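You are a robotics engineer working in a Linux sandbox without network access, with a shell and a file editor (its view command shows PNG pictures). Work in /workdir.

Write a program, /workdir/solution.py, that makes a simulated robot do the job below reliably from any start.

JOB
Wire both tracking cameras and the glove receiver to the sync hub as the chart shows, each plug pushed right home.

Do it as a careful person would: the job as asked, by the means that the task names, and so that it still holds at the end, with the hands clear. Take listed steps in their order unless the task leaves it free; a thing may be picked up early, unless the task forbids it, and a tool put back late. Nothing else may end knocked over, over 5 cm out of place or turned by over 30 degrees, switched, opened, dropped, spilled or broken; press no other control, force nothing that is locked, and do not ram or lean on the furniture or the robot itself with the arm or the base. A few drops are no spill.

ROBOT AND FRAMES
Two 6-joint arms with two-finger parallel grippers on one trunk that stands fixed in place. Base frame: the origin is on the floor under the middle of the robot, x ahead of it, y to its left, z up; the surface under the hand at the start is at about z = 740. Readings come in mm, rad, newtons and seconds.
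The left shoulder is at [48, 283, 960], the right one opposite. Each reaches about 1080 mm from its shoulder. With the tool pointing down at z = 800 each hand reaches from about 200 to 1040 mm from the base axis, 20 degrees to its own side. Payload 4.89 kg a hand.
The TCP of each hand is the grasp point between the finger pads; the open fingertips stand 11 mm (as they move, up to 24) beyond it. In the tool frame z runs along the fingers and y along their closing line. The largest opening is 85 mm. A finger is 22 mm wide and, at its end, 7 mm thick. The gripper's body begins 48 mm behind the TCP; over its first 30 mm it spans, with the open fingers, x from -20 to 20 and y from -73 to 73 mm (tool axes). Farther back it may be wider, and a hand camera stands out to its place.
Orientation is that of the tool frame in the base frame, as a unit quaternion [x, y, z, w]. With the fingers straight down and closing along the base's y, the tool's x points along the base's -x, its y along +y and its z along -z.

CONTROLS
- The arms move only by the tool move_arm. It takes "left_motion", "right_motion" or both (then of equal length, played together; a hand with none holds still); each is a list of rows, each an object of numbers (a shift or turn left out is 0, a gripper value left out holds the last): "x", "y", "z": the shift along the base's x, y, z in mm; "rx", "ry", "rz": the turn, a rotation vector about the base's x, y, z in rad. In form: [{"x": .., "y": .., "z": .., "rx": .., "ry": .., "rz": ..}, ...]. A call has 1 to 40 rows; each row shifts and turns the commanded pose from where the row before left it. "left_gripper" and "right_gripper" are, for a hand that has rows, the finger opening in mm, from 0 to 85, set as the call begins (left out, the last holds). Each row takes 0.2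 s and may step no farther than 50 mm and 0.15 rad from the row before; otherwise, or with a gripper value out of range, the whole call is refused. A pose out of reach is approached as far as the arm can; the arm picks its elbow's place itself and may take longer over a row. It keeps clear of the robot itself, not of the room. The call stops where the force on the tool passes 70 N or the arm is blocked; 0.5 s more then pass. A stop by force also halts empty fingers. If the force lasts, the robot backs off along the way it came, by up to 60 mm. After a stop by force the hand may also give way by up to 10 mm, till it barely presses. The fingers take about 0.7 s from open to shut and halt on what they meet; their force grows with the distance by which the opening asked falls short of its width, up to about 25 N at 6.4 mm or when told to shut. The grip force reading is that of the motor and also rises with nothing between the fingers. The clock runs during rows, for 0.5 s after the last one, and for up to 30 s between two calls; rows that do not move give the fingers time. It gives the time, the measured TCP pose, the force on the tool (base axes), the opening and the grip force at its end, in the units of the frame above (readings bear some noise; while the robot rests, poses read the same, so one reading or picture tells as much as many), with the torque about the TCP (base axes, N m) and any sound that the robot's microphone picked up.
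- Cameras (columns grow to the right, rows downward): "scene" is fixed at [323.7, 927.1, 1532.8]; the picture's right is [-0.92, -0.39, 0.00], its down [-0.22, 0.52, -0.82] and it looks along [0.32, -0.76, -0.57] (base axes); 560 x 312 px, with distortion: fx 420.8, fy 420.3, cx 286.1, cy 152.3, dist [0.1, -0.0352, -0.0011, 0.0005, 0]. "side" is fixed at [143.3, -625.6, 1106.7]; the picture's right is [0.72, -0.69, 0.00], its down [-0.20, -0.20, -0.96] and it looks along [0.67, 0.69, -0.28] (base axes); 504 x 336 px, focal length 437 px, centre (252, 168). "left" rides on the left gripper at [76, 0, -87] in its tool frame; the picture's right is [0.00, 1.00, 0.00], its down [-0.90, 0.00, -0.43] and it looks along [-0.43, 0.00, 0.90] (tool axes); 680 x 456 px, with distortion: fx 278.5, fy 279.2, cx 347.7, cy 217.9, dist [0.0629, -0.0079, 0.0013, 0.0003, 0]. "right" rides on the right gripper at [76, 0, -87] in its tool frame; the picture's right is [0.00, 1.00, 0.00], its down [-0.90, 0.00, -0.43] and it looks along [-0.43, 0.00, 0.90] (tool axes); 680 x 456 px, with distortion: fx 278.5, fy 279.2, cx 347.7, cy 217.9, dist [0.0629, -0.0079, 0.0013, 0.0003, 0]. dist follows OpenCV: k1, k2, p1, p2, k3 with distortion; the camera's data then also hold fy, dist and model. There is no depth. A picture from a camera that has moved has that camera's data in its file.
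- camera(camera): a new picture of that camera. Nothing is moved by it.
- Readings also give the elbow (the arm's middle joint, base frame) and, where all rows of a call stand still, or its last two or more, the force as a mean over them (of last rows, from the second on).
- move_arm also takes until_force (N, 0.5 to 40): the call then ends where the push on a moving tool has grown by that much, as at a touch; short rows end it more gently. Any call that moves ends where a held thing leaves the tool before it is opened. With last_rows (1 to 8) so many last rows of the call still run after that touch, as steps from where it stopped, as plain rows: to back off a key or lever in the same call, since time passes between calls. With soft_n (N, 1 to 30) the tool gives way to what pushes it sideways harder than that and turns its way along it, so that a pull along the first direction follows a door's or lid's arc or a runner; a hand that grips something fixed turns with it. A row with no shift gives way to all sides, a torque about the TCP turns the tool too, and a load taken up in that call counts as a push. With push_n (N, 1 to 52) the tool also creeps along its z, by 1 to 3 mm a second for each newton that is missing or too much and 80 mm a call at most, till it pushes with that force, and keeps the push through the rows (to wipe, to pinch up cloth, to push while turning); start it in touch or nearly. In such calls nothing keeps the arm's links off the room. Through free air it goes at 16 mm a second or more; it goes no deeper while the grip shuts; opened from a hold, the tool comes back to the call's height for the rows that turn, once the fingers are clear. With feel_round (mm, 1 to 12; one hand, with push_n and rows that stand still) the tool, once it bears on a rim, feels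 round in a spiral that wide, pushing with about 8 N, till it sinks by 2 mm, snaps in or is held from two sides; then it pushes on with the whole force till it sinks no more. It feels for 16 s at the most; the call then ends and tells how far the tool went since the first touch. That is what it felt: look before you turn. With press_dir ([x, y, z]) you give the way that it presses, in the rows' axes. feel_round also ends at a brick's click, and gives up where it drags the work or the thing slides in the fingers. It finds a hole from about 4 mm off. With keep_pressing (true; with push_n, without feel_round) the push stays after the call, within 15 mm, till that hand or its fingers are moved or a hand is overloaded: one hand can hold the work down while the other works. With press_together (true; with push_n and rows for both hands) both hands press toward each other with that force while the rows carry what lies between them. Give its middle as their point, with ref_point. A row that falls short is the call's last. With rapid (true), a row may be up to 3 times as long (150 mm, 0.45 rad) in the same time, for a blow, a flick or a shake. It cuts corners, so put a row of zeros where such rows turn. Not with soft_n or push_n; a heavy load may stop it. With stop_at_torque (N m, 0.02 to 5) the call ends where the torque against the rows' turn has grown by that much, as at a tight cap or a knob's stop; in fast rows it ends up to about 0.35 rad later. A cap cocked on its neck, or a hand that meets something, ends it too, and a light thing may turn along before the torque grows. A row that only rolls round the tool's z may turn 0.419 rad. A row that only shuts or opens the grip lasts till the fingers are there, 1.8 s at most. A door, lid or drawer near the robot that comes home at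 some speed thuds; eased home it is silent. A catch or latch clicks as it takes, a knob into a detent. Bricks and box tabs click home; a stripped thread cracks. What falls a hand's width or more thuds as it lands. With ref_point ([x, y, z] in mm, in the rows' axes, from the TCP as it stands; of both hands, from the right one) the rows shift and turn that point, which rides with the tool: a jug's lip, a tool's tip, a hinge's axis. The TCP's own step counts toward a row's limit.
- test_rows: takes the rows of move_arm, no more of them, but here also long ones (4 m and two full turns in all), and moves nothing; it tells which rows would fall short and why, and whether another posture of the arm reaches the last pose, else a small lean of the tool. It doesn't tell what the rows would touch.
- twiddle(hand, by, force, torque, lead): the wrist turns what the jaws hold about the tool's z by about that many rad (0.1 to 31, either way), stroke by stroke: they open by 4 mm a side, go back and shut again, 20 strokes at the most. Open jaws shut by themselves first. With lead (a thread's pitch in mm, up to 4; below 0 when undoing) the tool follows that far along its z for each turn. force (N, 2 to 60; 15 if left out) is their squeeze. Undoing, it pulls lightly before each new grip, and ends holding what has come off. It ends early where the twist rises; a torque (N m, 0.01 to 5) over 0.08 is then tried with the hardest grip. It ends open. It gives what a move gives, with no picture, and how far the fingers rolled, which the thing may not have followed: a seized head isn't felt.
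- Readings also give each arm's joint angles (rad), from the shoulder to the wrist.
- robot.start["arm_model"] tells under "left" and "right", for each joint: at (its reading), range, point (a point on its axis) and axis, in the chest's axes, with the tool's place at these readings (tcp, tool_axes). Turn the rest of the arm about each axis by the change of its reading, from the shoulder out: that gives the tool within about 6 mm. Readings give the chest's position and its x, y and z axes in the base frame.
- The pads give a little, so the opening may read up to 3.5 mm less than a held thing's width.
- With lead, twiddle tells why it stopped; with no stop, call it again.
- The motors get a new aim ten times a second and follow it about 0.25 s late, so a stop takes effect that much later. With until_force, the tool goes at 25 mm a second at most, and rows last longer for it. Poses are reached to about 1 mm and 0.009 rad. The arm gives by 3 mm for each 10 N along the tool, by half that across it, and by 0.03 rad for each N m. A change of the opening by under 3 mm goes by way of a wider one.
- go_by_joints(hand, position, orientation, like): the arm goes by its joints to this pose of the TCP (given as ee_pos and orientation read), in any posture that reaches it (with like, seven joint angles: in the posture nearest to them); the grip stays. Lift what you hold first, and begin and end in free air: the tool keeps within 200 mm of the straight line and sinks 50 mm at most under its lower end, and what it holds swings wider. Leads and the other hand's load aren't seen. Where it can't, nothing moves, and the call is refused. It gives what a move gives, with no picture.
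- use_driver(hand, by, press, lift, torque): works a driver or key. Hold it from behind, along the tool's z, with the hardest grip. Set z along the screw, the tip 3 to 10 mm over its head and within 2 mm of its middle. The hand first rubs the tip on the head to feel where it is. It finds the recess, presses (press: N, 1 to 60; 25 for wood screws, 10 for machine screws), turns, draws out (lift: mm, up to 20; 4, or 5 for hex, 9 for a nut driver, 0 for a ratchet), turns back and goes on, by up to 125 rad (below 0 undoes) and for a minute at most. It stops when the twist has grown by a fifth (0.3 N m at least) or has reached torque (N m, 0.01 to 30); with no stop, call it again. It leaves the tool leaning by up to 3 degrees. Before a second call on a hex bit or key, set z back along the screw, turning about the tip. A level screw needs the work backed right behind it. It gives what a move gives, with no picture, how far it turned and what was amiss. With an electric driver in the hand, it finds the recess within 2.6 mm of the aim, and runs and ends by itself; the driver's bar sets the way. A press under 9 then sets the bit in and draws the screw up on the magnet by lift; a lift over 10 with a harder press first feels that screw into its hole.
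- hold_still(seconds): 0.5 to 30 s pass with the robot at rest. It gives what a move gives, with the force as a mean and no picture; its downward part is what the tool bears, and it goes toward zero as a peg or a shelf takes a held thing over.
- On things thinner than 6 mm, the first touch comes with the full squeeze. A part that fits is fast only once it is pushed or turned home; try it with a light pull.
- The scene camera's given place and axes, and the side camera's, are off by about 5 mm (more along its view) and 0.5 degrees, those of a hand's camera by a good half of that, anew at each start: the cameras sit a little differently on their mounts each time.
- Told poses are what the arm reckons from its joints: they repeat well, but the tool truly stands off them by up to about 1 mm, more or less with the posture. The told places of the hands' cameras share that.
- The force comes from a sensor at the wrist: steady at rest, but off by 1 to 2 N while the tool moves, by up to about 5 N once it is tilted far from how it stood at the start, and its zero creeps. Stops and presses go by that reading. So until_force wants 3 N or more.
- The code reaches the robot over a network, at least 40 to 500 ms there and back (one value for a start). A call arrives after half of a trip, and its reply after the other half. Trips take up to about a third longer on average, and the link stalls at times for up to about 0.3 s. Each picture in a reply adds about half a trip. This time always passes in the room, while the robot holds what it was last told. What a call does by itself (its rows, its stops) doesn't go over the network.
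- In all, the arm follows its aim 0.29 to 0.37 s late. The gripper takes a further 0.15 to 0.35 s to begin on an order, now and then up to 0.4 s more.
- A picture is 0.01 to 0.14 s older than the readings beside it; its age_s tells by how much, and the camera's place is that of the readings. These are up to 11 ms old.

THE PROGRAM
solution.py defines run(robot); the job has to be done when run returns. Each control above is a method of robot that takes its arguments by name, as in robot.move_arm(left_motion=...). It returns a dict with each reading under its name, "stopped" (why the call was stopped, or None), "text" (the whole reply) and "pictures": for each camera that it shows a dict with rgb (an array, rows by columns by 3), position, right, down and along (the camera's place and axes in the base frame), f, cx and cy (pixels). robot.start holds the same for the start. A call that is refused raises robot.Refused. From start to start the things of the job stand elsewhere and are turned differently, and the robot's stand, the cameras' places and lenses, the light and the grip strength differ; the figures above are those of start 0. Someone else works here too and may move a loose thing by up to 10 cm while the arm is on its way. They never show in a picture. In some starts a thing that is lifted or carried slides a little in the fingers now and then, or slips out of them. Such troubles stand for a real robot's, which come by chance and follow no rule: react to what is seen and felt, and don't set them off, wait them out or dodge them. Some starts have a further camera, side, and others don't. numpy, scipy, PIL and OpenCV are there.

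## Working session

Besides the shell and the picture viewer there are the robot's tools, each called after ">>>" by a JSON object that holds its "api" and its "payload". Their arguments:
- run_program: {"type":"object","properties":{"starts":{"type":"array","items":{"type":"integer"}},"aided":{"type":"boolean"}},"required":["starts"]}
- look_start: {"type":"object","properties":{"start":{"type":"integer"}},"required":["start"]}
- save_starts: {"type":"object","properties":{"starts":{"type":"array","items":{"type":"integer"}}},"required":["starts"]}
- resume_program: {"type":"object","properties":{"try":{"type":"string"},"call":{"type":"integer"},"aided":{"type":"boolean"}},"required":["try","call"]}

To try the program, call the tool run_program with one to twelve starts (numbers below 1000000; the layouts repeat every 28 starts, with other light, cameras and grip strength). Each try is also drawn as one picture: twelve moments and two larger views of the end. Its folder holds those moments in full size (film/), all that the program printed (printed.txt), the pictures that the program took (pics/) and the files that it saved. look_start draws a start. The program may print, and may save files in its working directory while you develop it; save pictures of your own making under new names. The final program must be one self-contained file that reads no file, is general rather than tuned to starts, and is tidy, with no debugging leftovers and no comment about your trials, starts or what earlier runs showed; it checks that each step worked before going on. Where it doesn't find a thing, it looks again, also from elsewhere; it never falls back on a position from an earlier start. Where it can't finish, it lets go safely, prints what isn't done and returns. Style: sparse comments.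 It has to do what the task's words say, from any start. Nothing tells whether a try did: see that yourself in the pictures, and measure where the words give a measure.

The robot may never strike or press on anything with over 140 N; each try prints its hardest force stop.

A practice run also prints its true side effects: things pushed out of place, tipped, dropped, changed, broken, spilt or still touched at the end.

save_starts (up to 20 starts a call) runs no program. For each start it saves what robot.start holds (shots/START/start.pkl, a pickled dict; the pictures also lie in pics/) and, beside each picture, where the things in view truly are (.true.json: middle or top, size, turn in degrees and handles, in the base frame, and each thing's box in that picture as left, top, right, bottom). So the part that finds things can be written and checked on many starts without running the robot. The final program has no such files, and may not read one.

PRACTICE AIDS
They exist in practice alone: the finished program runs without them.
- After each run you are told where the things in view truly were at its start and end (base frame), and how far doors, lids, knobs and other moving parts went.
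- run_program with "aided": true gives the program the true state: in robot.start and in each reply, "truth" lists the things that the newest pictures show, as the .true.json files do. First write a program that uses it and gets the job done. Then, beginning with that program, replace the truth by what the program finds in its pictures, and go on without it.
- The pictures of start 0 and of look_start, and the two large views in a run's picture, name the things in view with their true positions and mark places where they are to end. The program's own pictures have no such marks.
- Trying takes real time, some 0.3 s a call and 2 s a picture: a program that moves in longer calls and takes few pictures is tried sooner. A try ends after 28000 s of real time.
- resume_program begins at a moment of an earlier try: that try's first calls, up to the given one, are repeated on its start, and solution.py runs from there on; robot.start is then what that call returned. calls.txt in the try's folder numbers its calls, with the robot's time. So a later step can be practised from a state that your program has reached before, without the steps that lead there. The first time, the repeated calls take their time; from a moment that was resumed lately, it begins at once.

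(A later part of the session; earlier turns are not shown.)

```bash
cd /workdir && cat src/a_view.py src/b_devices.py src/c_plugs.py
```

```text
"""Wires two tracking cameras and a glove receiver to the sync hub."""
from functools import lru_cache, partial
from itertools import permutations

import cv2
import numpy as np
from scipy import ndimage
from scipy.optimize import least_squares
from scipy.spatial import cKDTree
from scipy.spatial.transform import Rotation as Rot

TABLE = 740.0
BLUE, YELLOW, RED, GREEN = range(4)
PLAIN, HIDDEN = -1, -2
COLOUR_NAMES = ("blue", "yellow", "red", "green")
HUES = np.radians([222.0, 50.0, 357.0, 143.0])
UP = np.array([0.0, 0.0, 1.0])
NOTHING = np.zeros((0, 3))


def unit(v):
    return v / (np.linalg.norm(v, axis=-1, keepdims=True) + 1e-12)


def wrap(a):
    return (a + np.pi) % (2 * np.pi) - np.pi


def turn(yaw=0.0, pitch=0.0, roll=0.0):
    """Axes whose x heads along yaw and rises by pitch."""
    return Rot.from_euler("ZYX", [yaw, -pitch, roll]).as_matrix()


def spin(vector):
    return Rot.from_rotvec(vector).as_matrix()


def sample(image, uv):
    return ndimage.map_coordinates(image, [uv[..., 1], uv[..., 0]], order=1, mode="nearest")


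# ---------------------------------------------------------------- pictures

class Mount:
    """How a hand camera truly differs from its told data: shift, turn, focal scale, centre."""
    SPREAD = np.array([3.0, 3.0, 4.0, 0.005, 0.005, 0.005, 0.005, 0.8, 0.8])

    def __init__(self):
        self.error = np.zeros(9)


class View:
    """A hand camera's picture with its geometry and its pixels sorted by lead colour."""

    def __init__(self, picture, mount, opening):
        self.mount = mount
        self.told_at = np.array(picture["position"], float)
        u, _, vt = np.linalg.svd(np.array([picture[k] for k in ("right", "down", "along")], float).T)
        self.told_axes = u @ vt
        self.focal = np.array([picture["f"], picture.get("fy", picture["f"])])
        self.centre = np.array([picture["cx"], picture["cy"]])
        self.dist = np.array(picture.get("dist", np.zeros(5)), float)
        self.tool_axes = self.told_axes @ CAMERA_AXES.T
        self.tool_at = self.told_at - self.tool_axes @ CAMERA_AT
        self.size = np.array(picture["rgb"].shape[1::-1])
        self.free = self.clear_of_gripper(opening)
        self.sort_colours(np.asarray(picture["rgb"], np.float32))

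    def camera(self, error=None):
        error = self.mount.error if error is None else error
        return (self.told_at + self.told_axes @ error[:3], self.told_axes @ spin(error[3:6]),
                self.focal * (1 + error[6]), self.centre + error[7:])

    def project(self, points, error=None):
        at, axes, focal, centre = self.camera(error)
        q = (np.asarray(points, float) - at) @ axes
        depth = np.maximum(q[..., 2], 1.0)
        x, y = q[..., 0] / depth, q[..., 1] / depth
        k1, k2, p1, p2, k3 = self.dist
        r2 = np.minimum(x * x + y * y, 4.0)
        gain = 1 + r2 * (k1 + r2 * (k2 + r2 * k3))
        xy = np.stack([x * gain + 2 * p1 * x * y + p2 * (r2 + 2 * x * x),
                       y * gain + p1 * (r2 + 2 * y * y) + 2 * p2 * x * y], -1)
        return xy * focal + centre

    def rays(self, uv):
        at, axes, focal, centre = self.camera()
        xy = (np.asarray(uv, float).reshape(-1, 1, 2) - centre) / focal
        xy = cv2.undistortPoints(xy, np.eye(3), self.dist).reshape(-1, 2)
        return at, unit(np.c_[xy, np.ones(len(xy))] @ axes.T)

    def pick(self, image, uv, outside=0):
        ij = np.rint(np.clip(uv, -9, 9999)).astype(int)
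        inside = ((ij >= 0) & (ij < self.size)).all(-1)
        ij = np.clip(ij, 0, self.size - 1)
        return np.where(inside, image[ij[..., 1], ij[..., 0]], outside)

    def sees(self, uv):
        return self.pick(self.free, uv, False)

    def warp(self, image, uv):
        uv = np.clip(uv, -9, 9999).astype(np.float32)
        return cv2.remap(image.astype(np.float32), uv[..., 0], uv[..., 1], cv2.INTER_LINEAR)

    def clear_of_gripper(self, opening):
        half, tip = opening / 2, fingertip(opening)
        mask = np.ones(self.size[::-1], np.uint8)
        for side in (-1, 1):
            pad = [(x, side * (half + y), z) for x in (-11, 11) for y, z in
                   ((0, tip - 2), (12, tip - 2), (0, tip - 38), (14, tip - 38))]
            inner = [(x, side * y, z) for x in (-8, 20) for y, z in
                     ((half, tip - 40), (half + 18, tip - 40), (8, -75), (40, -75))]
            outer = [(x, side * y, z) for x in (-6, 14) for y, z in
                     ((half + 5, tip - 37), (half + 23, tip - 39), (half + 28, tip - 50), (70, -72), (30, -80))]
            palm = [(x, side * y, z) for x, y in ((38, 0), (30, 25), (0, 42), (-10, 0)) for z in (-66, -80)]
            for part in (pad, inner, outer, palm):
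                uv = self.project(self.tool_at + np.array(part, float) @ self.tool_axes.T)
                cv2.fillConvexPoly(mask, cv2.convexHull(np.rint(uv).astype(np.int32)), 0)
        return cv2.erode(mask, np.ones((3, 3), np.uint8), borderValue=0) > 0

    def sort_colours(self, rgb):
        """Balances the white on the table, then finds each pixel's share of each lead colour."""
        grid = np.stack(np.meshgrid(np.arange(5, self.size[0], 10), np.arange(5, self.size[1], 10)), -1)
        probe = rgb[5::10, 5::10][self.sees(grid)]
        plain = probe[np.ptp(probe, axis=1) < 0.42 * probe.max(1)]
        plain = plain if len(plain) > 30 else probe
        plain = plain[plain.sum(1) >= np.median(plain.sum(1))]
        warmth = plain[:, 0] / (plain[:, 2] + 1)
        white = np.median(plain[warmth >= np.median(warmth)], axis=0)
        rgb = rgb / np.maximum(white, 10)
        a = rgb[..., 0] - (rgb[..., 1] + rgb[..., 2]) / 2
        b = (rgb[..., 1] - rgb[..., 2]) * np.float32(0.866)
        self.chroma = [a * np.float32(np.cos(h)) + b * np.float32(np.sin(h)) for h in HUES]
        a, b, top = (cv2.GaussianBlur(c, (0, 0), 0.7) for c in (a, b, rgb.max(-1)))
        off = np.abs(wrap(np.arctan2(b, a)[..., None] - HUES.astype(np.float32)))
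        coloured = (np.hypot(a, b) > 0.3 * (top + 0.08)) & (off.min(-1) < 0.45)
        self.label = np.where(coloured, off.argmin(-1), PLAIN).astype(np.int8)
        self.dark = (rgb.mean(-1) < 0.62) & ~coloured
        self.depths = {}

    def depth_in(self, colour):
        """Pixels inside a colour's patches, negative outside; about zero where another colour may hide it."""
        if colour not in self.depths:
            chroma = cv2.GaussianBlur(self.chroma[colour], (0, 0), 0.6)
            mask = (self.label == colour) & (chroma > 0.45 * cv2.dilate(chroma, np.ones((5, 5))))
            inside, outside = (cv2.distanceTransform(m.astype(np.uint8), cv2.DIST_L2, 5) for m in (mask, ~mask))
            depth = np.clip(np.where(mask, inside - 0.5, 0.5 - outside), -4, 1.8)
            depth[(self.label != PLAIN) & (self.label != colour)] = -0.2
            self.depths[colour] = cv2.GaussianBlur(depth, (0, 0), 0.7)
        return self.depths[colour]


CAMERA_AT = np.array([76.4, 0.0, -86.8])
CAMERA_AXES = np.array([[0.0, 1.0, 0.0], [-0.90283, 0.0, -0.43], [-0.43, 0.0, 0.90283]]).T


def fingertip(opening):
    """How far the fingertips stand beyond the TCP."""
    return float(np.interp(opening, [0, 15, 30, 50, 70, 85], [24.0, 23.8, 23.0, 20.2, 15.7, 11.0]))


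# ---------------------------------------------------------------- devices

SOCKET_PITCH, SOCKET_HEIGHT, DEVICE_HEIGHT = 36.0, 30.0, 50.0
FRAME = np.array([14.35, 12.31])
STRIPE_BACK = 7.0
PORTS = {"left camera": (BLUE, YELLOW, RED),
         "hub": (BLUE, YELLOW, RED, BLUE, YELLOW, RED, GREEN),
         "right camera": (BLUE, YELLOW, RED),
         "glove receiver": (GREEN,)}
# The chart: each lead runs from a device's port to a hub port, both counted from the left.
CHART = [(("left camera", i), ("hub", i)) for i in range(3)]
CHART += [(("hub", 3 + i), ("right camera", i)) for i in range(3)]
CHART += [(("hub", 6), ("glove receiver", 0))]


def port_offset(name, index):
    return ((len(PORTS[name]) - 1) / 2 - index) * SOCKET_PITCH


def socket_pose(devices, port):
    """The middle of a socket's mouth, and axes whose x leads into it."""
    place = devices[port[0]]
    axes = turn(place[3])
    return place[:3] + axes[:, 1] * port_offset(*port), axes


def find_devices(views):
    """Rough face middles and headings, from the colour stripes on top of the dark cases."""
    xs, ys = np.arange(700.0, 1060.0), np.arange(-650.0, 650.0)
    grid = np.stack(np.meshgrid(xs, ys, [TABLE + DEVICE_HEIGHT], indexing="ij"), -1)[:, :, 0]
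    stripes = np.zeros((4,) + grid.shape[:2], np.float32)
    for view in views:
        uv = view.project(grid)
        dark = cv2.blur(view.warp(view.dark, uv), (30, 3))
        case = np.minimum(np.roll(dark, 9, 0), np.maximum(np.roll(dark, -8, 0), np.roll(dark, -21, 0)))
        for colour in range(4):
            patch = cv2.blur(view.warp(view.label == colour, uv), (28, 5))
            stripes[colour] = np.maximum(stripes[colour], patch * np.minimum(1, 1.6 * case))
    stripes = [cv2.GaussianBlur(cv2.dilate(s, np.ones((3, 3))), (0, 0), 1.5) for s in stripes]

    def search(name, allowed):
        best = (0.0, None)
        for yaw in sorted(np.arange(-0.24, 0.25, 0.02), key=abs):
            score = 0
            for i, colour in enumerate(PORTS[name]):
                shift = np.rint(-turn(yaw)[:2, 1] * port_offset(name, i)).astype(int)
                score = score + np.roll(stripes[colour], shift, (0, 1)) / len(PORTS[name])
            score = score * allowed
            at = np.unravel_index(score.argmax(), score.shape)
            if score[at] > best[0]:
                face = grid[at] - turn(yaw)[:, 0] * STRIPE_BACK
                best = (score[at], np.array([face[0], face[1], TABLE + SOCKET_HEIGHT, yaw]))
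        return best[1] if best[0] > 0.45 else None

    hub = search("hub", 1)
    if hub is None:
        return {}
    back, left = np.moveaxis((grid - hub[:3]) @ turn(hub[3])[:, :2], -1, 0)
    row = np.abs(back) < 55
    found = {"hub": hub,
             "left camera": search("left camera", row & (left > 170) & (left < 380)),
             "right camera": search("right camera", row & (left < -170) & (left > -380)),
             "glove receiver": search("glove receiver", row & (left < -150) & (left > -480))}
    return {name: place for name, place in found.items() if place is not None}


def frame_points():
    """Points along a socket's painted frame, with the direction across the line at each."""
    points, across = [], []
    for side in (-1, 1):
        for s in np.linspace(-0.8, 0.8, 7):
            points += [(0, side * FRAME[0], s * FRAME[1]), (0, s * FRAME[0], side * FRAME[1])]
            across += [(0, 1, 0), (0, 0, 1)]
    return np.array(points), np.array(across, float)


def frames_in_view(view, name, place):
    points, _ = frame_points()
    axes, eye = turn(place[3]), view.camera()[0]
    for i, colour in enumerate(PORTS[name]):
        local = points + [0, port_offset(name, i), 0]
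        world = place[:3] + local @ axes.T
        sight = world.mean(0) - eye
        if np.linalg.norm(sight) < 340 and unit(sight) @ axes[:, 0] > 0.4:
            yield colour, local, world


def frames_shift(view, devices):
    """The shift in pixels that best lays the expected frames on the painted ones."""
    ridges = [np.clip(cv2.GaussianBlur(c, (0, 0), 1.5) - cv2.GaussianBlur(c, (0, 0), 4), -0.02, 0.03) * view.free
              for c in view.chroma]
    shifts = np.stack(np.meshgrid(np.arange(-26, 27), np.arange(-26, 27)), -1).reshape(-1, 2)
    score = np.zeros(len(shifts))
    for name, place in devices.items():
        for colour, _, world in frames_in_view(view, name, place):
            score += view.pick(ridges[colour], view.project(world) + shifts[:, None]).sum(1)
    return shifts[score.argmax()]


def measure_frames(view, name, place, reach, guess=0):
    """Where the frames' lines truly run in a picture: device points, pixels, normals, weights."""
    across, axes = frame_points()[1], turn(place[3])
    steps = np.arange(-reach - 4, reach + 4.01, 0.25)
    found = []
    for colour, local, world in frames_in_view(view, name, place):
        uv = view.project(world)
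        along = view.project(world + np.cross(across, [1, 0, 0]) @ axes.T) - uv
        normal = unit(along[:, ::-1] * [1, -1])
        uv = uv + guess
        line = uv[:, None] + steps[:, None] * normal[:, None]
        profile = np.mean([sample(view.chroma[colour], line + s * along[:, None])
                           for s in (-1.4, -0.7, 0, 0.7, 1.4)], 0)
        ridge = ndimage.gaussian_filter1d(profile, 4) - ndimage.gaussian_filter1d(profile, 10)
        peak = np.where(np.abs(steps) <= reach, ridge, -1).argmax(1)
        lo, top, hi = (ridge[np.arange(len(uv)), peak + k] for k in (-1, 0, 1))
        shift = steps[peak] + 0.125 * (hi - lo) / np.maximum(2 * top - lo - hi, 1e-9)
        seen = uv + shift[:, None] * normal
        good = (top > 0.012) & (top >= lo) & (top >= hi)
        good &= view.sees(seen + 4 * normal) & view.sees(seen - 4 * normal)
        if good.sum() >= 4:
            good &= top > 0.35 * np.median(top[good])
            found.append((local[good], seen[good], normal[good], np.clip(top[good] / 0.05, 0.3, 1)))
    return [np.concatenate(part) for part in zip(*found)]


def frame_misses(view, marks, place, error=None):
    local, seen, normal, weight = marks
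    uv = view.project(place[:3] + local @ turn(place[3]).T, error)
    return ((uv - seen) * normal).sum(1) * weight


def calibrate(views, mount, rough):
    """Fits one hand camera's mount and the devices' places to the frames in its pictures."""
    names = list(rough)
    start = np.array([rough[n] for n in names])
    places = start.copy()
    guesses = [frames_shift(v, rough) for v in views]
    for reach in (5, 6, 4, 2.5, 2):
        marks = [(v, k, measure_frames(v, n, places[k], reach, guess))
                 for v, guess in zip(views, guesses) for k, n in enumerate(names)]
        marks, guesses = [m for m in marks if m[2]], [0] * len(views)
        if not marks:
            return {}

        def misses(x):
            trial = x[9:].reshape(-1, 4)
            miss = np.concatenate([frame_misses(v, m, trial[k], x[:9]) for v, k, m in marks])
            return np.r_[miss / (1 + (miss / (0.15 * reach)) ** 2) ** 0.3, x[:9] / Mount.SPREAD,
                         ((trial - start) / [15, 15, 0.6, 0.1]).ravel()]

        fit = least_squares(misses, np.r_[mount.error, places.ravel()], max_nfev=12,
                            x_scale=np.r_[Mount.SPREAD, np.tile([3, 3, 3, 0.03], len(names))])
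        mount.error, places = fit.x[:9], fit.x[9:].reshape(-1, 4)
    hits = [sum((np.abs(frame_misses(v, m, places[k])) < 0.6).sum() for v, j, m in marks if j == k)
            for k in range(len(names))]
    return {n: places[k] for k, n in enumerate(names) if hits[k] >= 45}


DEVICE_SIZE = {"left camera": (80, 59), "hub": (70, 138), "right camera": (80, 59), "glove receiver": (60, 27)}


def in_devices(devices, points, margin):
    inside = np.zeros(len(points), bool)
    for name, place in devices.items():
        back, left, _ = ((points - place[:3]) @ turn(place[3])).T
        inside |= (back > -margin) & (np.abs(left) < DEVICE_SIZE[name][1] + margin)
    return inside


# ---------------------------------------------------------------- plugs

BODY = np.array([16.0, 7.5, 7.5])
ROUNDING = (0.3, 2.0, 2.0, 0.3)
BOOT_LENGTH, BOOT_RADII = 12.0, (5.0, 2.8)
TIP_LENGTH = (12.0, 14.0, 9.0, 9.0)
CABLE_RADIUS = 2.0


def plug_parts(colour, blur=1.0):
    """Corner points of the body and of the boot, about the body's middle, the tip along +x."""
    r = ROUNDING[colour] + blur
    octant = unit(np.array([(i, j, 3 - i - j) for i in range(4) for j in range(4 - i)], float))
    signs = np.array([(x, y, z) for x in (-1, 1) for y in (-1, 1) for z in (-1, 1)])
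    body = (signs[:, None] * (BODY - r + r * octant)).reshape(-1, 3)
    a = np.linspace(0, 2 * np.pi, 20, endpoint=False)
    boot = np.vstack([np.c_[np.full(20, -BODY[0] - back), radius * np.cos(a), radius * np.sin(a)]
                      for back, radius in zip((0, BOOT_LENGTH), BOOT_RADII)])
    return body, boot


class Plug:
    def __init__(self, colour, at, axes):
        self.colour, self.at, self.axes = colour, np.array(at, float), np.array(axes, float)
        self.support = self.gap = self.doubt = 0.0
        self.port = self.mate = self.cable = None

    def world(self, local):
        return self.at + np.asarray(local, float) @ self.axes.T

    def moved(self, change):
        return Plug(self.colour, self.world(change[:3]), self.axes @ spin(change[3:6]))

    def seen_from(self, at, axes):
        return Plug(self.colour, (self.at - at) @ axes, axes.T @ self.axes)

    def carried_by(self, at, axes):
        return Plug(self.colour, at + axes @ self.at, axes @ self.axes)

    @property
    def tip(self):
        return self.world([BODY[0] + TIP_LENGTH[self.colour], 0, 0])

    @property
    def tail(self):
        return self.world([-BODY[0] - BOOT_LENGTH, 0, 0])

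    @property
    def yaw(self):
        return np.arctan2(self.axes[1, 0], self.axes[0, 0])

    def settled(self):
        """The same plug resting exactly on the table, if it was measured to be about there."""
        yaw, dip, roll = Rot.from_matrix(self.axes).as_euler("ZYX")
        roll = (roll + np.pi / 4) % (np.pi / 2) - np.pi / 4
        plug = Plug(self.colour, self.at, turn(yaw, -dip * (abs(dip) > 0.028), roll * (abs(roll) > 0.35)))
        height = plug.world(plug_parts(self.colour)[0])[:, 2].min() - TABLE
        plug.at[2] -= height * (height < 1.9)
        plug.support = self.support
        return plug

    def outline(self, view, spacing=2.5):
        """Points of the plug on its outline in a picture, their pixels and outward normals."""
        hulls, parts = [], []
        for corners in plug_parts(self.colour, min(2.2, np.linalg.norm(self.at - view.told_at) / 175)):
            uv = view.project(self.world(corners))
            order = cv2.convexHull(uv.astype(np.float32), returnPoints=False)[:, 0]
            order = np.r_[order, order[0]]
            edges = np.diff(uv[order], axis=0)
            run = np.r_[0, np.cumsum(np.linalg.norm(edges, axis=1))]
            s = np.arange(0.5, run[-1], max(spacing, run[-1] / 90))
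            k = np.searchsorted(run, s, "right") - 1
            t = ((s - run[k]) / (run[k + 1] - run[k]))[:, None]
            normals = unit(edges[:, ::-1] * [1, -1])
            hulls.append((uv[order[:-1]], normals))
            parts.append((corners[order[k]] * (1 - t) + corners[order[k + 1]] * t, normals[k]))
        out = []
        for (local, normal), (corner, facing) in zip(parts, hulls[::-1]):
            uv = view.project(self.world(local))
            keep = ((uv[:, None] - corner) * facing).sum(-1).max(1) > 1.5
            keep &= local[:, 0] > 0.5 - BODY[0] - BOOT_LENGTH
            out.append((local[keep], uv[keep], normal[keep]))
        return [np.concatenate(part) for part in zip(*out)]

    def edges(self, view, reach):
        """The colour's edges near the outline: plug points, pixels, normals, and those that were sought."""
        local, uv, normal = self.outline(view)
        label = view.pick(view.label, uv + 2 * normal, PLAIN)
        shown = view.sees(uv - 5 * normal) & ((label == PLAIN) | (label == self.colour))
        local, uv, normal = local[shown], uv[shown], normal[shown]
        if not len(uv):
            return local, uv, normal, (local, normal)
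        steps = np.arange(-reach - 3, reach + 3.01, 0.5)
        line = uv[:, None] + steps[:, None] * normal[:, None]
        along = normal[:, None, ::-1] * [1, -1]
        profile = np.mean([sample(view.chroma[self.colour], line + s * along) for s in (-1, 0, 1)], 0)
        fall = -ndimage.gaussian_filter1d(profile, 1.6, order=1)
        inner, outer = (view.pick(view.label, line + s * normal[:, None], PLAIN) for s in (-2, 3))
        crest = (fall >= ndimage.maximum_filter1d(fall, 5)) & (np.abs(steps) <= reach)
        faint = np.roll(profile, -5, 1) < 0.5 * np.roll(profile, 4, 1)
        border = (inner == self.colour) & ((outer == PLAIN) | ((outer == self.colour) & faint))
        merit = fall * (crest & border) / (1 + (steps / reach) ** 2)
        peak = np.clip(merit.argmax(1), 1, len(steps) - 2)
        lo, top, hi = (fall[np.arange(len(uv)), peak + k] for k in (-1, 0, 1))
        good = (merit.max(1) > 0) & (top > 0.012)
        shift = steps[peak] + 0.25 * (hi - lo) / np.maximum(2 * top - lo - hi, 1e-9)
        return local[good], (uv + shift[:, None] * normal)[good], normal[good], (local, normal)


def fit_plug(prior, views, spread, reaches=(6, 4, 3, 2, 2), start=(0,) * 6, shade=0.0):
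    """Moves a plug, within spread (its own axes: mm, rad) of the prior, onto its outlines.

    Between the fingers its sides lie in shadow and may seem narrower by about shade pixels.
    """
    def shaded(local, normal):
        return (np.abs(normal[:, 0]) > 0.7) & (local[:, 0] > -BODY[0]) & (shade > 0)

    spread, change, support = np.r_[spread, 1, 1], np.r_[start, 0.0, 0.0], 0.0
    for reach in reaches:
        plug = prior.moved(change)
        edges = [(view,) + plug.edges(view, reach) for view in views]
        if sum(len(e[1]) for e in edges) < 8:
            return plug
        sides = np.concatenate([shaded(p, n) for _, p, _, n, _ in edges])
        sought = np.concatenate([shaded(*e[4]) for e in edges])
        narrowing = shade * sides[:, None] * np.vander(np.concatenate([e[1][:, 0] for e in edges]) / BODY[0], 2)

        def misses(x):
            trial = prior.moved(x)
            return np.concatenate([((v.project(trial.world(p)) - uv) * n).sum(1)
                                   for v, p, uv, n, _ in edges]) - narrowing @ x[6:]

        miss = misses(change)
        slope = np.array([(misses(change + 1e-3 * d) - miss) * 1e3 for d in np.diag(spread)]).T
        step = np.zeros(8)
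        for scale in (0.5, 0.3, 0.2, 0.2):
            weight = 1.5 / (1 + ((miss + slope @ step) / (scale * reach)) ** 2)
            step = -np.linalg.solve(slope.T * weight @ slope + np.eye(8), slope.T * weight @ miss + change / spread)
        change = change + step * spread
        support = (np.abs(miss + slope @ step) < 0.9) @ (1 - 0.75 * sides) / (1 - 0.75 * sought).sum()
    plug = prior.moved(change)
    plug.support = support
    return plug


def fit_held(prior, view, spread, starts):
    fits = [fit_plug(prior, [view], spread, (5, 4, 3, 2.5, 2.5), start, shade=2.0) for start in starts]
    return max(fits, key=lambda p: p.support - 0.006 * np.linalg.norm(p.tip - prior.tip))


def cable_alongside(view, plug, fingers, opening):
    """Whether another lead's cable runs through the gap between the open fingers."""
    along = (fingers - plug.at) @ plug.axes[:, 0] + np.arange(-3, 17, 1.5)
    across = np.linspace(-0.5, 0.5, 30) * opening
    label = view.pick(view.label, view.project(plug.world([[(x, y, BODY[2]) for y in across] for x in along])), PLAIN)
    return (((label != PLAIN) & (label != plug.colour)).sum(1) >= 2).mean() > 0.8
```

```bash
cd /workdir && cat src/d_leads.py src/z_dev.py; cat lg.sh hd.py pc.py sc.py tl.py; ls runs | tail -30
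```

```text
# ---------------------------------------------------------------- leads

CABLE_LENGTH = 330.0


def evidence(views, colour, points):
    """How well points lie in a colour, as a mean over the pictures that show them."""
    total, count = np.zeros(points.shape[:-1]), np.zeros(points.shape[:-1])
    for view in views:
        uv = view.project(points)
        weight = view.sees(uv) * np.clip((560 - np.linalg.norm(points - view.told_at, axis=-1)) / 150, 0, 2)
        total += weight * sample(view.depth_in(colour), uv)
        count += weight
    return (total - 0.2) / (count + 0.3)


def carve(views, devices, points):
    """The colour that fills each point in space, or PLAIN."""
    votes, empty = np.zeros((len(points), 4), np.int8), np.zeros(len(points), np.int8)
    seen, alive = np.zeros(len(points), np.int8), np.flatnonzero(~in_devices(devices, points, 3))
    for view in views:
        near = alive[np.linalg.norm(points[alive] - view.told_at, axis=1) < 520]
        label = view.pick(np.where(view.free, view.label, HIDDEN), view.project(points[near]), HIDDEN)
        votes[near] += label[:, None] == np.arange(4)
        empty[near] += label == PLAIN
        seen[near] += label != HIDDEN
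        alive = alive[empty[alive] < 2]
    best = votes.max(1)
    return np.where((best >= 2 + 2 * empty) & (2 * best >= seen) & (empty < 2), votes.argmax(1), PLAIN).astype(np.int8)


def plug_fill(views, plug):
    core = [(x, y, 0) for x in (-12, -4, 4, 12) for y in (-4, 4)] + [(-20, 0, 0), (-26, 0, 0)]
    return evidence(views, plug.colour, plug.world(core)).mean()


def near_views(views, point, count=5):
    shown = [v for v in views if v.sees(v.project(point))]
    return sorted(shown, key=lambda v: np.linalg.norm(v.told_at - point))[:count]


def plug_in_socket(views, devices, port):
    """The plug that sticks in a socket, however deep, or None."""
    mouth, axes = socket_pose(devices, port)
    colour = PORTS[port[0]][port[1]]
    home = Plug(colour, mouth - BODY[0] * axes[:, 0], axes)
    views, fits = near_views(views, home.at), []
    for out in np.arange(0, TIP_LENGTH[colour], 5):
        guess = home.moved([-out, 0, 0, 0, 0, 0])
        if plug_fill(views, guess) > 0.7:
            fits.append(fit_plug(guess, views, [4, 0.7, 0.7, 0.02, 0.03, 0.03], (4, 3, 2)))
    best = max(fits, key=lambda p: p.support, default=None)
    if best is None or best.support < 0.5 or np.abs((best.tip - mouth) @ axes[:, 1:]).max() > 3.5:
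        return None
    best.port, best.gap = port, (home.at - best.at) @ axes[:, 0]
    return best if best.gap < TIP_LENGTH[colour] else None


def overlap(a, b):
    line = np.array([(x, 0, 0) for x in range(-20, 13, 4)])
    return np.linalg.norm(a.world(line)[:, None] - b.world(line), axis=-1).min() < 9


def phantom(views, plug, real):
    """Whether most pictures show one of the real plugs where this one is meant to be."""
    shared = [any(np.linalg.norm(np.cross(p.at - plug.at, unit(plug.at - v.told_at))) < 13 for p in real)
              for v in near_views(views, plug.at)]
    return len(shared) < 2 or np.mean(shared) > (0.4 if plug.support < 0.7 else 0.7)


def thick_places(colour, grid, filled):
    """Guesses at loose plugs: places in the carved space that have about a plug's shape."""
    thick = np.argwhere(ndimage.binary_erosion(filled, np.ones((4, 4, 1))))
    if not len(thick):
        return []
    inside = [(x, y) for x in (-14, -7, 0, 7, 14) for y in (-5, 0, 5)] + [(x, 0) for x in (-19, -22, -25, -28, -31)]
    outside = [(x, y) for x in (-12, -4, 4, 12) for y in (-11, 11)] + [(21, y) for y in (-6, -2, 2, 6)]
    outside += [(x, y) for x in (-23, -29) for y in (-8, 8)] + [(27, 0)]
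    yaws = np.arange(36) * np.pi / 18
    padded, scores = np.pad(filled, ((20, 20), (20, 20), (0, 0))), []
    for yaw in yaws:
        shares = []
        for pattern in (inside, outside):
            cells = thick[:, None, :2] + 20 + np.rint(np.array(pattern) @ turn(yaw)[:2, :2].T / 2).astype(int)
            shares.append(padded[cells[..., 0], cells[..., 1], thick[:, 2:]].mean(1))
        scores.append(shares[0] - 0.6 * shares[1] - 0.012 * np.abs(thick[:, 2] - 1))
    scores = np.array(scores).T
    spots, guesses = grid[tuple(thick.T)], []
    while len(guesses) < 24 and scores.max() > 0.42:
        i, k = np.unravel_index(scores.argmax(), scores.shape)
        scores[np.ix_(np.linalg.norm(spots - spots[i], axis=1) < 9, np.abs(wrap(yaws - yaws[k])) < 0.5)] = 0
        guesses.append(Plug(colour, spots[i], turn(yaws[k])))
    return guesses


def cable_ends(views, plug):
    """Guesses at the plug on the far end of a cable."""
    if len(plug.cable) < 45:
        return []
    end, way = plug.cable[-3], plug.cable[-3] - plug.cable[-7]
    guesses = []
    for yaw in np.arctan2(way[1], way[0]) + np.array([-0.3, -0.15, 0, 0.15, 0.3]):
        for ahead in range(20, 76, 6):
            at = end + ahead * turn(yaw)[:, 0]
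            guesses.append(Plug(plug.colour, np.r_[at[:2], max(at[2], TABLE + BODY[2])], turn(yaw)))
    return sorted(guesses, key=lambda g: -plug_fill(views, g))[:4]


def find_plugs(views, guesses, known):
    """The further plugs whose outlines fit the pictures near some guess."""
    fits = []
    for guess in guesses:
        if not any(overlap(guess, p) for p in known + [f for f in fits if f.support > 0.8]):
            fit = fit_plug(guess, near_views(views, guess.at), [5, 5, 5, 0.15, 0.2, 0.2], (6, 5, 4, 3, 2, 2))
            if fit.support > 0.52 and fit.at[2] > TABLE + 3 and plug_fill(views, fit) > 0.5:
                fits.append(fit)
    found = []
    for fit in sorted(fits, key=lambda p: -p.support - 0.2 * plug_fill(views, p)):
        if not any(overlap(fit, p) for p in known + found) and not phantom(views, fit, known + found):
            found.append(fit.settled())
    return found


def trace_cable(views, plug, others, step=6.0):
    """Follows a plug's cable in space. Gives the best (cost, path) to each plug reached, and the best path."""
    turns = np.array([(a, b) for a in (0, -0.07, 0.07, -0.18, 0.18, -0.33, 0.33, -0.55, 0.55) for b in (0, -0.1, 0.1)])
    bending = 4 * turns[:, 0] ** 2 + 8 * turns[:, 1] ** 2
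    paths, cost = plug.tail[None, None], np.zeros(1)
    heading = np.array([[plug.yaw + np.pi, -np.arcsin(plug.axes[2, 0])]])
    reached, firm = {}, paths[0]
    for n in range(1, int(CABLE_LENGTH * 1.1 / step) + 1):
        parent = np.repeat(np.arange(len(paths)), len(turns))
        heading = (heading[:, None] + turns).reshape(-1, 2)
        yaw, slope = heading.T
        way = np.c_[np.cos(yaw) * np.cos(slope), np.sin(yaw) * np.cos(slope), np.sin(slope)]
        ends = paths[parent, -1] + step * way
        floor = TABLE + CABLE_RADIUS
        grounded = (ends[:, 2] < floor) & (paths[parent, -1, 2] >= floor) & np.tile(turns[:, 1] >= 0, len(paths))
        ends[grounded, 2], heading[grounded, 1] = floor, 0
        fit = evidence(views, plug.colour, ends)
        cost = (cost[:, None] + bending).ravel() + 1.2 - fit + np.where(ends[:, 2] < floor, 0.3, 0.003 * (ends[:, 2] - floor))
        order = cost.argsort()
        cells = np.rint(np.c_[ends / [1.5, 1.5, 2], heading / [0.16, 0.2]][order])
        keep = order[np.sort(np.unique(cells @ [1e9, 1e6, 1e4, 30, 1], return_index=True)[1])[:160]]
        paths = np.concatenate([paths[parent[keep]], ends[keep, None]], 1)
        cost, heading, way = cost[keep], heading[keep], way[keep]
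        if fit[keep[0]] > 0 and cost[0] < 1.2 * n and n * step < CABLE_LENGTH:
            firm = paths[0]
        if n * step > CABLE_LENGTH * 0.85:
            for other in others:
                gap = np.linalg.norm((paths[:, -1] - other.tail) * [1, 1, 0.5], axis=1)
                total = cost + gap + 10 * (1 - way @ other.axes[:, 0]) + ((n * step - CABLE_LENGTH) / 10) ** 2
                total = np.where(gap < 9, total / n, np.inf)
                if total.min() < reached.get(other, (2.0,))[0]:
                    reached[other] = (total.min(), np.vstack([paths[total.argmin(), :-1], other.tail]))
    return reached, firm


def pair_plugs(views, plugs, leads):
    """Gives each plug of one colour its cable and, where the cable leads to one, its mate."""
    links = []
    for plug in plugs:
        reached, plug.cable = trace_cable(views, plug, [p for p in plugs if p is not plug])
        plug.mate = None
        links += [(cost, plug, other, path) for other, (cost, path) in reached.items()]
    choices = [[link] for link in links]
    if leads > 1:
        choices += [[a, b] for a in links for b in links if not set(a[1:3]) & set(b[1:3])]
    for cost, a, b, path in min(choices, key=lambda c: sum(link[0] - 2 for link in c), default=[]):
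        a.mate, b.mate, a.cable, b.cable, a.doubt, b.doubt = b, a, path, path[::-1], cost, cost


def densify(path, spacing=2.0):
    run = np.r_[0, np.cumsum(np.linalg.norm(np.diff(path, axis=0), axis=1))]
    return np.array([np.interp(np.arange(0, run[-1] + 1e-6, spacing), run, c) for c in path.T]).T


class Scene:
    """All plugs and cables on the table, and the coloured things that are neither."""

    def __init__(self, views, devices, earlier=()):
        self.views, self.devices = views, devices
        hub = devices["hub"]
        grid = np.stack(np.meshgrid(np.arange(-340, 70, 2.0) + hub[0], np.arange(-500, 580, 2.0) + hub[1],
                                    TABLE + np.r_[2, 7.5:60:5.5, 70:110:10], indexing="ij"), -1)
        points = grid.reshape(-1, 3)
        filling = np.concatenate([carve(views, devices, part) for part in np.array_split(points, 40)])
        ports = [port for link in CHART for port in link]
        seated = [p for p in (plug_in_socket(views, devices, port) for port in ports) if p]
        self.plugs = []
        for colour in range(4):
            guesses = [p for p in earlier if p.colour == colour and not p.port and plug_fill(views, p) > 0.5]
            guesses += thick_places(colour, grid, (filling == colour).reshape(grid.shape[:3]))
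            self.plugs += self.leads(colour, [p for p in seated if p.colour == colour], guesses)
        self.strange = self.unexplained(points[filling != PLAIN])

    def leads(self, colour, plugs, guesses):
        count = PORTS["hub"].count(colour)
        plugs = plugs + find_plugs(self.views, guesses, plugs)
        pair_plugs(self.views, plugs, count)
        plugs = [p for p in plugs if p.port or len(p.cable) > 9]
        guesses = [g for p in plugs if not p.mate for g in cable_ends(self.views, p)]
        hidden = find_plugs(self.views, guesses, plugs)
        if hidden:
            plugs += hidden
            pair_plugs(self.views, plugs, count)
        plugs = sorted(plugs, key=lambda p: (p.mate is None, p.port is None, -p.support))[:2 * count]
        lone = [p for p in plugs if not p.mate]
        if len(plugs) == 2 * count and len(lone) == 2 and np.linalg.norm(lone[0].tail - lone[1].tail) < CABLE_LENGTH:
            a, b = lone
            a.mate, b.mate, a.doubt, b.doubt = b, a, 2.0, 2.0
            a.cable = np.vstack([a.cable[:27], b.cable[:27][::-1]])
            b.cable = a.cable[::-1]
        return plugs

    def unexplained(self, points):
        """Those coloured points that two pictures show clear of every known lead and socket frame."""
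        known = [socket_pose(self.devices, port) for link in CHART for port in link]
        known = [mouth + frame_points()[0] @ axes.T for mouth, axes in known]
        known = np.vstack(known + [np.vstack([densify(p.cable), plug_points(p)]) for p in self.plugs])
        points = points[cKDTree(known[:, :2]).query(points[:, :2])[0] > 16]
        votes = np.zeros(len(points))
        for view in self.views:
            uv = view.project(points)
            coloured = view.sees(uv) & (view.pick(view.label, uv, PLAIN) != PLAIN)
            votes += coloured & (cKDTree(view.project(known)).query(uv)[0] > 6)
        points = points[votes >= 2]
        return points[cKDTree(points).query_ball_point(points, 7, return_length=True) > 22]

    def in_port(self, port):
        return next((p for p in self.plugs if p.port == port), None)


import pickle, time, collections
np.set_printoptions(precision=2, suppress=True, linewidth=250)
_S = dict(calls=0, pics=0, log=None, t0=time.time(), scenes=[], held=[], count=collections.Counter())


class Spy:
    def __init__(self, robot):
        self._r, self.start, self.Refused = robot, robot.start, robot.Refused

    def __getattr__(self, name):
        def call(**kw):
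            r = getattr(self._r, name)(**kw)
            _S["calls"] += 1
            if name == "camera":
                r["pictures"][kw["camera"]]["id"] = (_S["pics"], kw["camera"])
                _S["pics"] += 1
            return r
        return call


_init = View.__init__
def _view_init(self, picture, mount, opening):
    _init(self, picture, mount, opening)
    self.id, self.opening = picture.get("id"), opening
View.__init__ = _view_init


def note(*a):
    if _S["log"] is None:
        _S["log"] = open("log.txt", "w", buffering=1)
    if str(a[0]).isupper():
        _S["count"][a[0] + (":" + str(a[1]) if a[0] == "SETBACK" else "")] += 1
    a = [round(float(x), 2) if isinstance(x, float) else x for x in a]
    print(("[%d %ds] " % (_S["calls"], time.time() - _S["t0"]) + " ".join(map(str, a))).replace("\n", "").replace("array", "").replace("     ", ""), file=_S["log"])


def note_move(hand, reply, n):
    extra = [l for l in reply["text"].split("\n") if not l.startswith(("left_", "right_", "chest", "t:", "right joints", "left joints", "stops so"))]
    if n == 1 or extra or np.linalg.norm(hand.at - hand.aim[0]) > 2.5:
        note("   mv", hand.side[0], hand.at, hand.at - hand.aim[0], "F", hand.force, "w", hand.width, [e[:110] for e in extra] or "")


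def note_held(view, prior, plug):
    _S["held"].append((view.id, view.opening, view.mount.error, prior.colour, prior.at, prior.axes, plug.at, plug.axes))
    note("  fit", len(_S["held"]) - 1, view.id, "d", (plug.at - prior.at) @ prior.axes, np.degrees(Rot.from_matrix(prior.axes.T @ plug.axes).as_rotvec()), "in tool", (plug.at - view.tool_at) @ view.tool_axes, plug.support)


def note_frames(view, devices):
    marks = [(n, measure_frames(view, n, devices[n], 3)) for n in devices]
    marks = [m for m in marks if m[1]]
    if marks:
        f = least_squares(lambda x: np.concatenate([frame_misses(view, m, devices[n] + np.r_[x, 0]) for n, m in marks] + [x]), np.zeros(3), loss="soft_l1", f_scale=0.3)
        note("  frames", f.x, len(f.fun))


def note_scene(job, scene):
    _S["scenes"].append(dict(call=_S["calls"], views=[(v.id, v.opening, v.mount.error) for v in scene.views], devices=scene.devices,
                             hands=[(h.mount.error, h.devices) for h in job.hands], tried=list(job.tried), strange=scene.strange,
                             plugs=[dict(colour=p.colour, at=p.at, axes=p.axes, port=p.port, gap=p.gap, cable=p.cable, support=p.support, doubt=p.doubt,
                                         mate=scene.plugs.index(p.mate) if p.mate in scene.plugs else None) for p in scene.plugs]))
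    pickle.dump({k: _S[k] for k in ("scenes", "held")}, open("state.pkl", "wb"))
    note("SCENE", len(_S["scenes"]) - 1, "plugs", len(scene.plugs), "unpaired", sum(p.mate is None for p in scene.plugs), "gaps", np.array([p.gap for p in scene.plugs if p.port]))


def note_step(plug, goal, grasp):
    if not grasp:
        return note("BLOCKED", COLOUR_NAMES[plug.colour], plug.at)
    note("STEP" if goal.port else "MOVE", COLOUR_NAMES[plug.colour], plug.at, round(np.degrees(plug.yaw)), goal.port or goal.at, (grasp.hand.side[0], round(float(grasp.cost), 1), grasp.opening, (grasp.way - plug.at) @ turn(plug.yaw), (grasp.out @ turn(plug.yaw))[:2].round()))


def note_trouble(trouble):
    import traceback
    note("SETBACK", trouble)
    if not isinstance(trouble, Setback):
        print(traceback.format_exc())


def note_end():
    print(dict(_S["count"]), "real %ds" % (time.time() - _S["t0"]), __import__("resource").getrusage(0).ru_maxrss // 1000, "MB")
# sh lg.sh run start : compact event list
grep -E "^\[[0-9]+ [0-9]+s\] [A-Z]" runs/$(printf %03d $1)_start$2/log.txt | sed -E 's/^\[([0-9]+) [0-9]+s\]/\1/; s/ plugs 14 unpaired 0//; s/ gaps.*//; s/([0-9])\.[0-9]*([], ])/\1\2/g; s/  */ /g; s/left camera/LC/g; s/right camera/RC/g; s/glove receiver/G/g; s/[(),'"'"']//g; s/\[ /[/g; s/ \]/]/g' | awk '/SCENE/{printf "\n%s",$0;next}{$1="";printf " |%s",$0}' | sed 's/SCENE /s/'; echo
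# python hd.py ncols run:start:heldindex|pN ...  full hand pictures
from tl import *
import sys
ims=[]
for a in sys.argv[2:]:
    b=a.split(':'); r=R(int(b[0]),int(b[1]))
    if b[2][0]=='p': im=gam(cv2.imread(r.files[int(b[2][1:])])[...,::-1],.75)
    else:
        v,p,q=r.held(int(b[2])); im=gam(v.rgb,.75)
        for uv in q.outline(v,5)[1]: cv2.circle(im,tuple(np.rint(uv).astype(int).tolist()),0,(255,255,255),-1)
    im=np.ascontiguousarray(im[::-1,::-1][60:,80:-80]); cv2.putText(im,a,(5,20),0,.6,(255,255,0),2); ims.append(im)
save('a',grid(ims,int(sys.argv[1])))
# python pc.py ncols run:start:call ...  picture of the hand taken at or after a call
from tl import *
import sys,glob
ims=[]
for a in sys.argv[2:]:
    b=a.split(':'); d=f'runs/{int(b[0]):03d}_start{b[1]}'
    calls=[int(l.split()[0]) for l in open(d+'/calls.txt') if l.strip().endswith('camera')]
    r=R(int(b[0]),int(b[1])); i=next(k for k,c in enumerate(calls) if c>=int(b[2]))
    im=gam(cv2.imread(r.files[i])[...,::-1],.75)
    im=np.ascontiguousarray(im[::-1,::-1][90:390,170:-170]); cv2.putText(im,f'{b[1]}:{calls[i]}',(5,292),0,.6,(255,255,0),2); ims.append(im)
save('a',grid(ims,int(sys.argv[1])))
# python sc.py ncols res run:start:scene[:y0:y1] ...
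from tl import *
import sys
n=int(sys.argv[1]); res=float(sys.argv[2]); ims=[]
for a in sys.argv[3:]:
    redo=a.endswith('r'); a=[int(x) for x in a.rstrip('r').split(':')]
    sc=R(a[0],a[1]).scene(a[2],redo); Y=sc.devices['hub'][1]
    y0,y1=a[3:5] if len(a)>3 else (Y-400,Y+360)
    ims.append(draw(sc,res,600,930,round(y0),round(y0)+round(y1-y0),text=str(a[:3])))
save('a',grid(ims,n))
import numpy as np, cv2, pickle, json
def proj(p,P):
    P=np.asarray(P,float)-p['position']
    z=P@p['along']; x=P@p['right']/z; y=P@p['down']/z
    k1,k2,p1,p2,k3=p.get('dist',np.zeros(5))
    r2=x*x+y*y; g=1+k1*r2+k2*r2*r2+k3*r2**3
    xd=x*g+2*p1*x*y+p2*(r2+2*x*x); yd=y*g+p1*(r2+2*y*y)+2*p2*x*y
    u=p['f']*xd+p['cx']; v=p.get('fy',p['f'])*yd+p['cy']
    bad=(z<=1)|(r2>3.5)
    return np.where(bad,-1e4,u),np.where(bad,-1e4,v)
def ortho(p,x0,x1,y0,y1,z,res=1.0):
    X,Y=np.meshgrid(np.arange(x1,x0,-res),np.arange(y1,y0,-res),indexing='ij')
    u,v=proj(p,np.dstack([X,Y,np.full_like(X,z,dtype=float)]))
    return cv2.remap(p['rgb'],u.astype('f4'),v.astype('f4'),cv2.INTER_CUBIC)
def start(s): return pickle.load(open(f'/workdir/shots/{s}/start.pkl','rb'))
def save(n,rgb): cv2.imwrite(f'/workdir/v/{n}.png',np.ascontiguousarray(rgb[...,::-1]))
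def grid(ims,n):
    ims=list(ims)
    while len(ims)%n: ims.append(np.zeros_like(ims[0]))
    return np.vstack([np.hstack(ims[i:i+n]) for i in range(0,len(ims),n)])
def P(run,i):
    import glob
    return pickle.load(open(glob.glob(f'/workdir/runs/{run:03d}_*')[0]+f'/p_{i}.pkl','rb'))
def face(p,x,y0,y1,z0,z1,res):
    Z,Y=np.meshgrid(np.arange(z1,z0,-res),np.arange(y1,y0,-res),indexing='ij')
    u,v=proj(p,np.dstack([np.full_like(Z,x,dtype=float),Y,Z]))
    return cv2.remap(p['rgb'],u.astype('f4'),v.astype('f4'),cv2.INTER_CUBIC)
def gam(im,g=0.6): return (255*(im/255.)**g).astype('uint8')
def Q(run,s,i): return pickle.load(open(f'/workdir/runs/{run:03d}_start{s}/p_{i}.pkl','rb'))
def show(v,q,size=300,half=None):
    import lib
    c=v.project(q.at); half=half or max(20,np.abs(v.project([q.tip,q.tail])-c).max()*1.2); k=size/2/half
    im=gam(cv2.warpAffine(v.rgb,np.array([[k,0,size/2-k*c[0]],[0,k,size/2-k*c[1]]]),(size,size),flags=cv2.INTER_CUBIC),.75)
    T=lambda uv:tuple(np.rint((uv-c)*k+size/2).astype(int).tolist())
    for uv in q.outline(v)[1]: cv2.circle(im,T(uv),1,(255,255,255),-1)
    for uv in q.edges(v,2.5)[1]: cv2.circle(im,T(uv),1,(255,0,255),-1)
    cv2.circle(im,T(v.project(q.tip)),2,(0,255,255),-1)
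    return im
import lib as _l
_oi=_l.View.__init__
def _ni(s,p,*a,**k): _oi(s,p,*a,**k); s.rgb=p['rgb']
_l.View.__init__=_ni
np.set_printoptions(precision=2,suppress=True,linewidth=200)
COL=[(60,120,255),(255,230,0),(255,40,40),(0,255,90)]
def draw(sc,res=0.6,x0=570,x1=950,y0=None,y1=None,text=''):
    Yh=sc.devices['hub'][1]; y0=Yh-460 if y0 is None else y0; y1=Yh+560 if y1 is None else y1
    X,Y=np.meshgrid(np.arange(x1,x0,-res),np.arange(y1,y0,-res),indexing='ij'); G=np.dstack([X,Y,X*0+746])
    im=np.zeros(X.shape+(3,),'f4'); best=np.full(X.shape,1e9)
    for v in sc.views:
        uv=v.project(G); d=np.where(v.sees(uv),np.linalg.norm(G-v.told_at,axis=-1),2e9); m=d<best
        im[m]=v.warp(v.rgb,uv)[m]; best[m]=d[m]
    im=gam(im.astype('uint8'),.8)
    T=lambda p:(int((y1-p[1])/res),int((x1-p[0])/res))
    for q in getattr(sc,'strange',[]): cv2.circle(im,T(q),0,(255,0,255),-1)
    for p in sc.plugs:
        c=p.world([(-16,-7.5,0),(16,-7.5,0),(25,0,0),(16,7.5,0),(-16,7.5,0)])
        cv2.polylines(im,[np.array([T(q) for q in c])],True,(255,255,255) if p.mate else (255,0,255),1)
        for q in p.cable: cv2.circle(im,T(q),int(np.clip(1+(q[2]-742)/6,0,8)),COL[p.colour] if q[2]>745.5 else (0,0,0),1)
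        cv2.putText(im,'%d'%(p.support*100)+('/%.1f'%p.gap if p.port else ''),T(p.tip+[6,12,0]),0,.35,(0,255,255),1)
    cv2.putText(im,text,(5,im.shape[0]-8),0,.6,(255,255,0),2)
    return im
class R:
    def __init__(s,run,st):
        import glob
        s.d=f'/workdir/runs/{run:03d}_start{st}'; s.S=pickle.load(open(s.d+'/state.pkl','rb'))
        s.files=sorted([f for f in glob.glob(s.d+'/pics/*.png') if not f.split('/')[-1].startswith('000_')],key=lambda f:int(f.split('/')[-1].split('_')[0]))
    def pic(s,id):
        f=s.files[id[0]]; assert id[1] in f.split('/')[-1],(f,id)
        p=json.load(open(f[:-4]+'.json')); p['rgb']=cv2.imread(f)[...,::-1].copy(); p['id']=id
        return p
    def view(s,id,opening,err):
        m=_l.Mount(); m.error=err
        return _l.View(s.pic(id),m,opening)
    def scene(s,i,redo=False):
        d=s.S['scenes'][i]; V=[s.view(*v) for v in d['views']]
        if redo: return _l.Scene(V,d['devices'])
        sc=_l.Scene.__new__(_l.Scene); sc.views,sc.devices,sc.strange=V,d['devices'],d['strange']
        sc.plugs=[_l.Plug(p['colour'],p['at'],p['axes']) for p in d['plugs']]
        for q,p in zip(sc.plugs,d['plugs']):
            q.__dict__.update(p); q.mate=None if p['mate'] is None else sc.plugs[p['mate']]
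        return sc
    def hands(s,i=-1):
        H=[_l.Hand(h,start(0)) for h in('left','right')]
        for h,(e,d) in zip(H,s.S['scenes'][i]['hands']): h.mount.error,h.devices=e,d
        return H
    def held(s,i):
        id,op,err,c,a0,x0,a1,x1=s.S['held'][i]
        return s.view(id,op,err),_l.Plug(c,a0,x0),_l.Plug(c,a1,x1)
006_start0
006_start1
006_start19
006_start3
006_start4
006_start8
007_start1
007_start11
007_start12
007_start15
007_start19
007_start2
007_start20
007_start22
007_start26
007_start4
007_start8
007_start9
008_start33
008_start34
008_start35
008_start38
008_start41
008_start42
008_start44
008_start45
008_start46
008_start49
008_start50
008_start51
```

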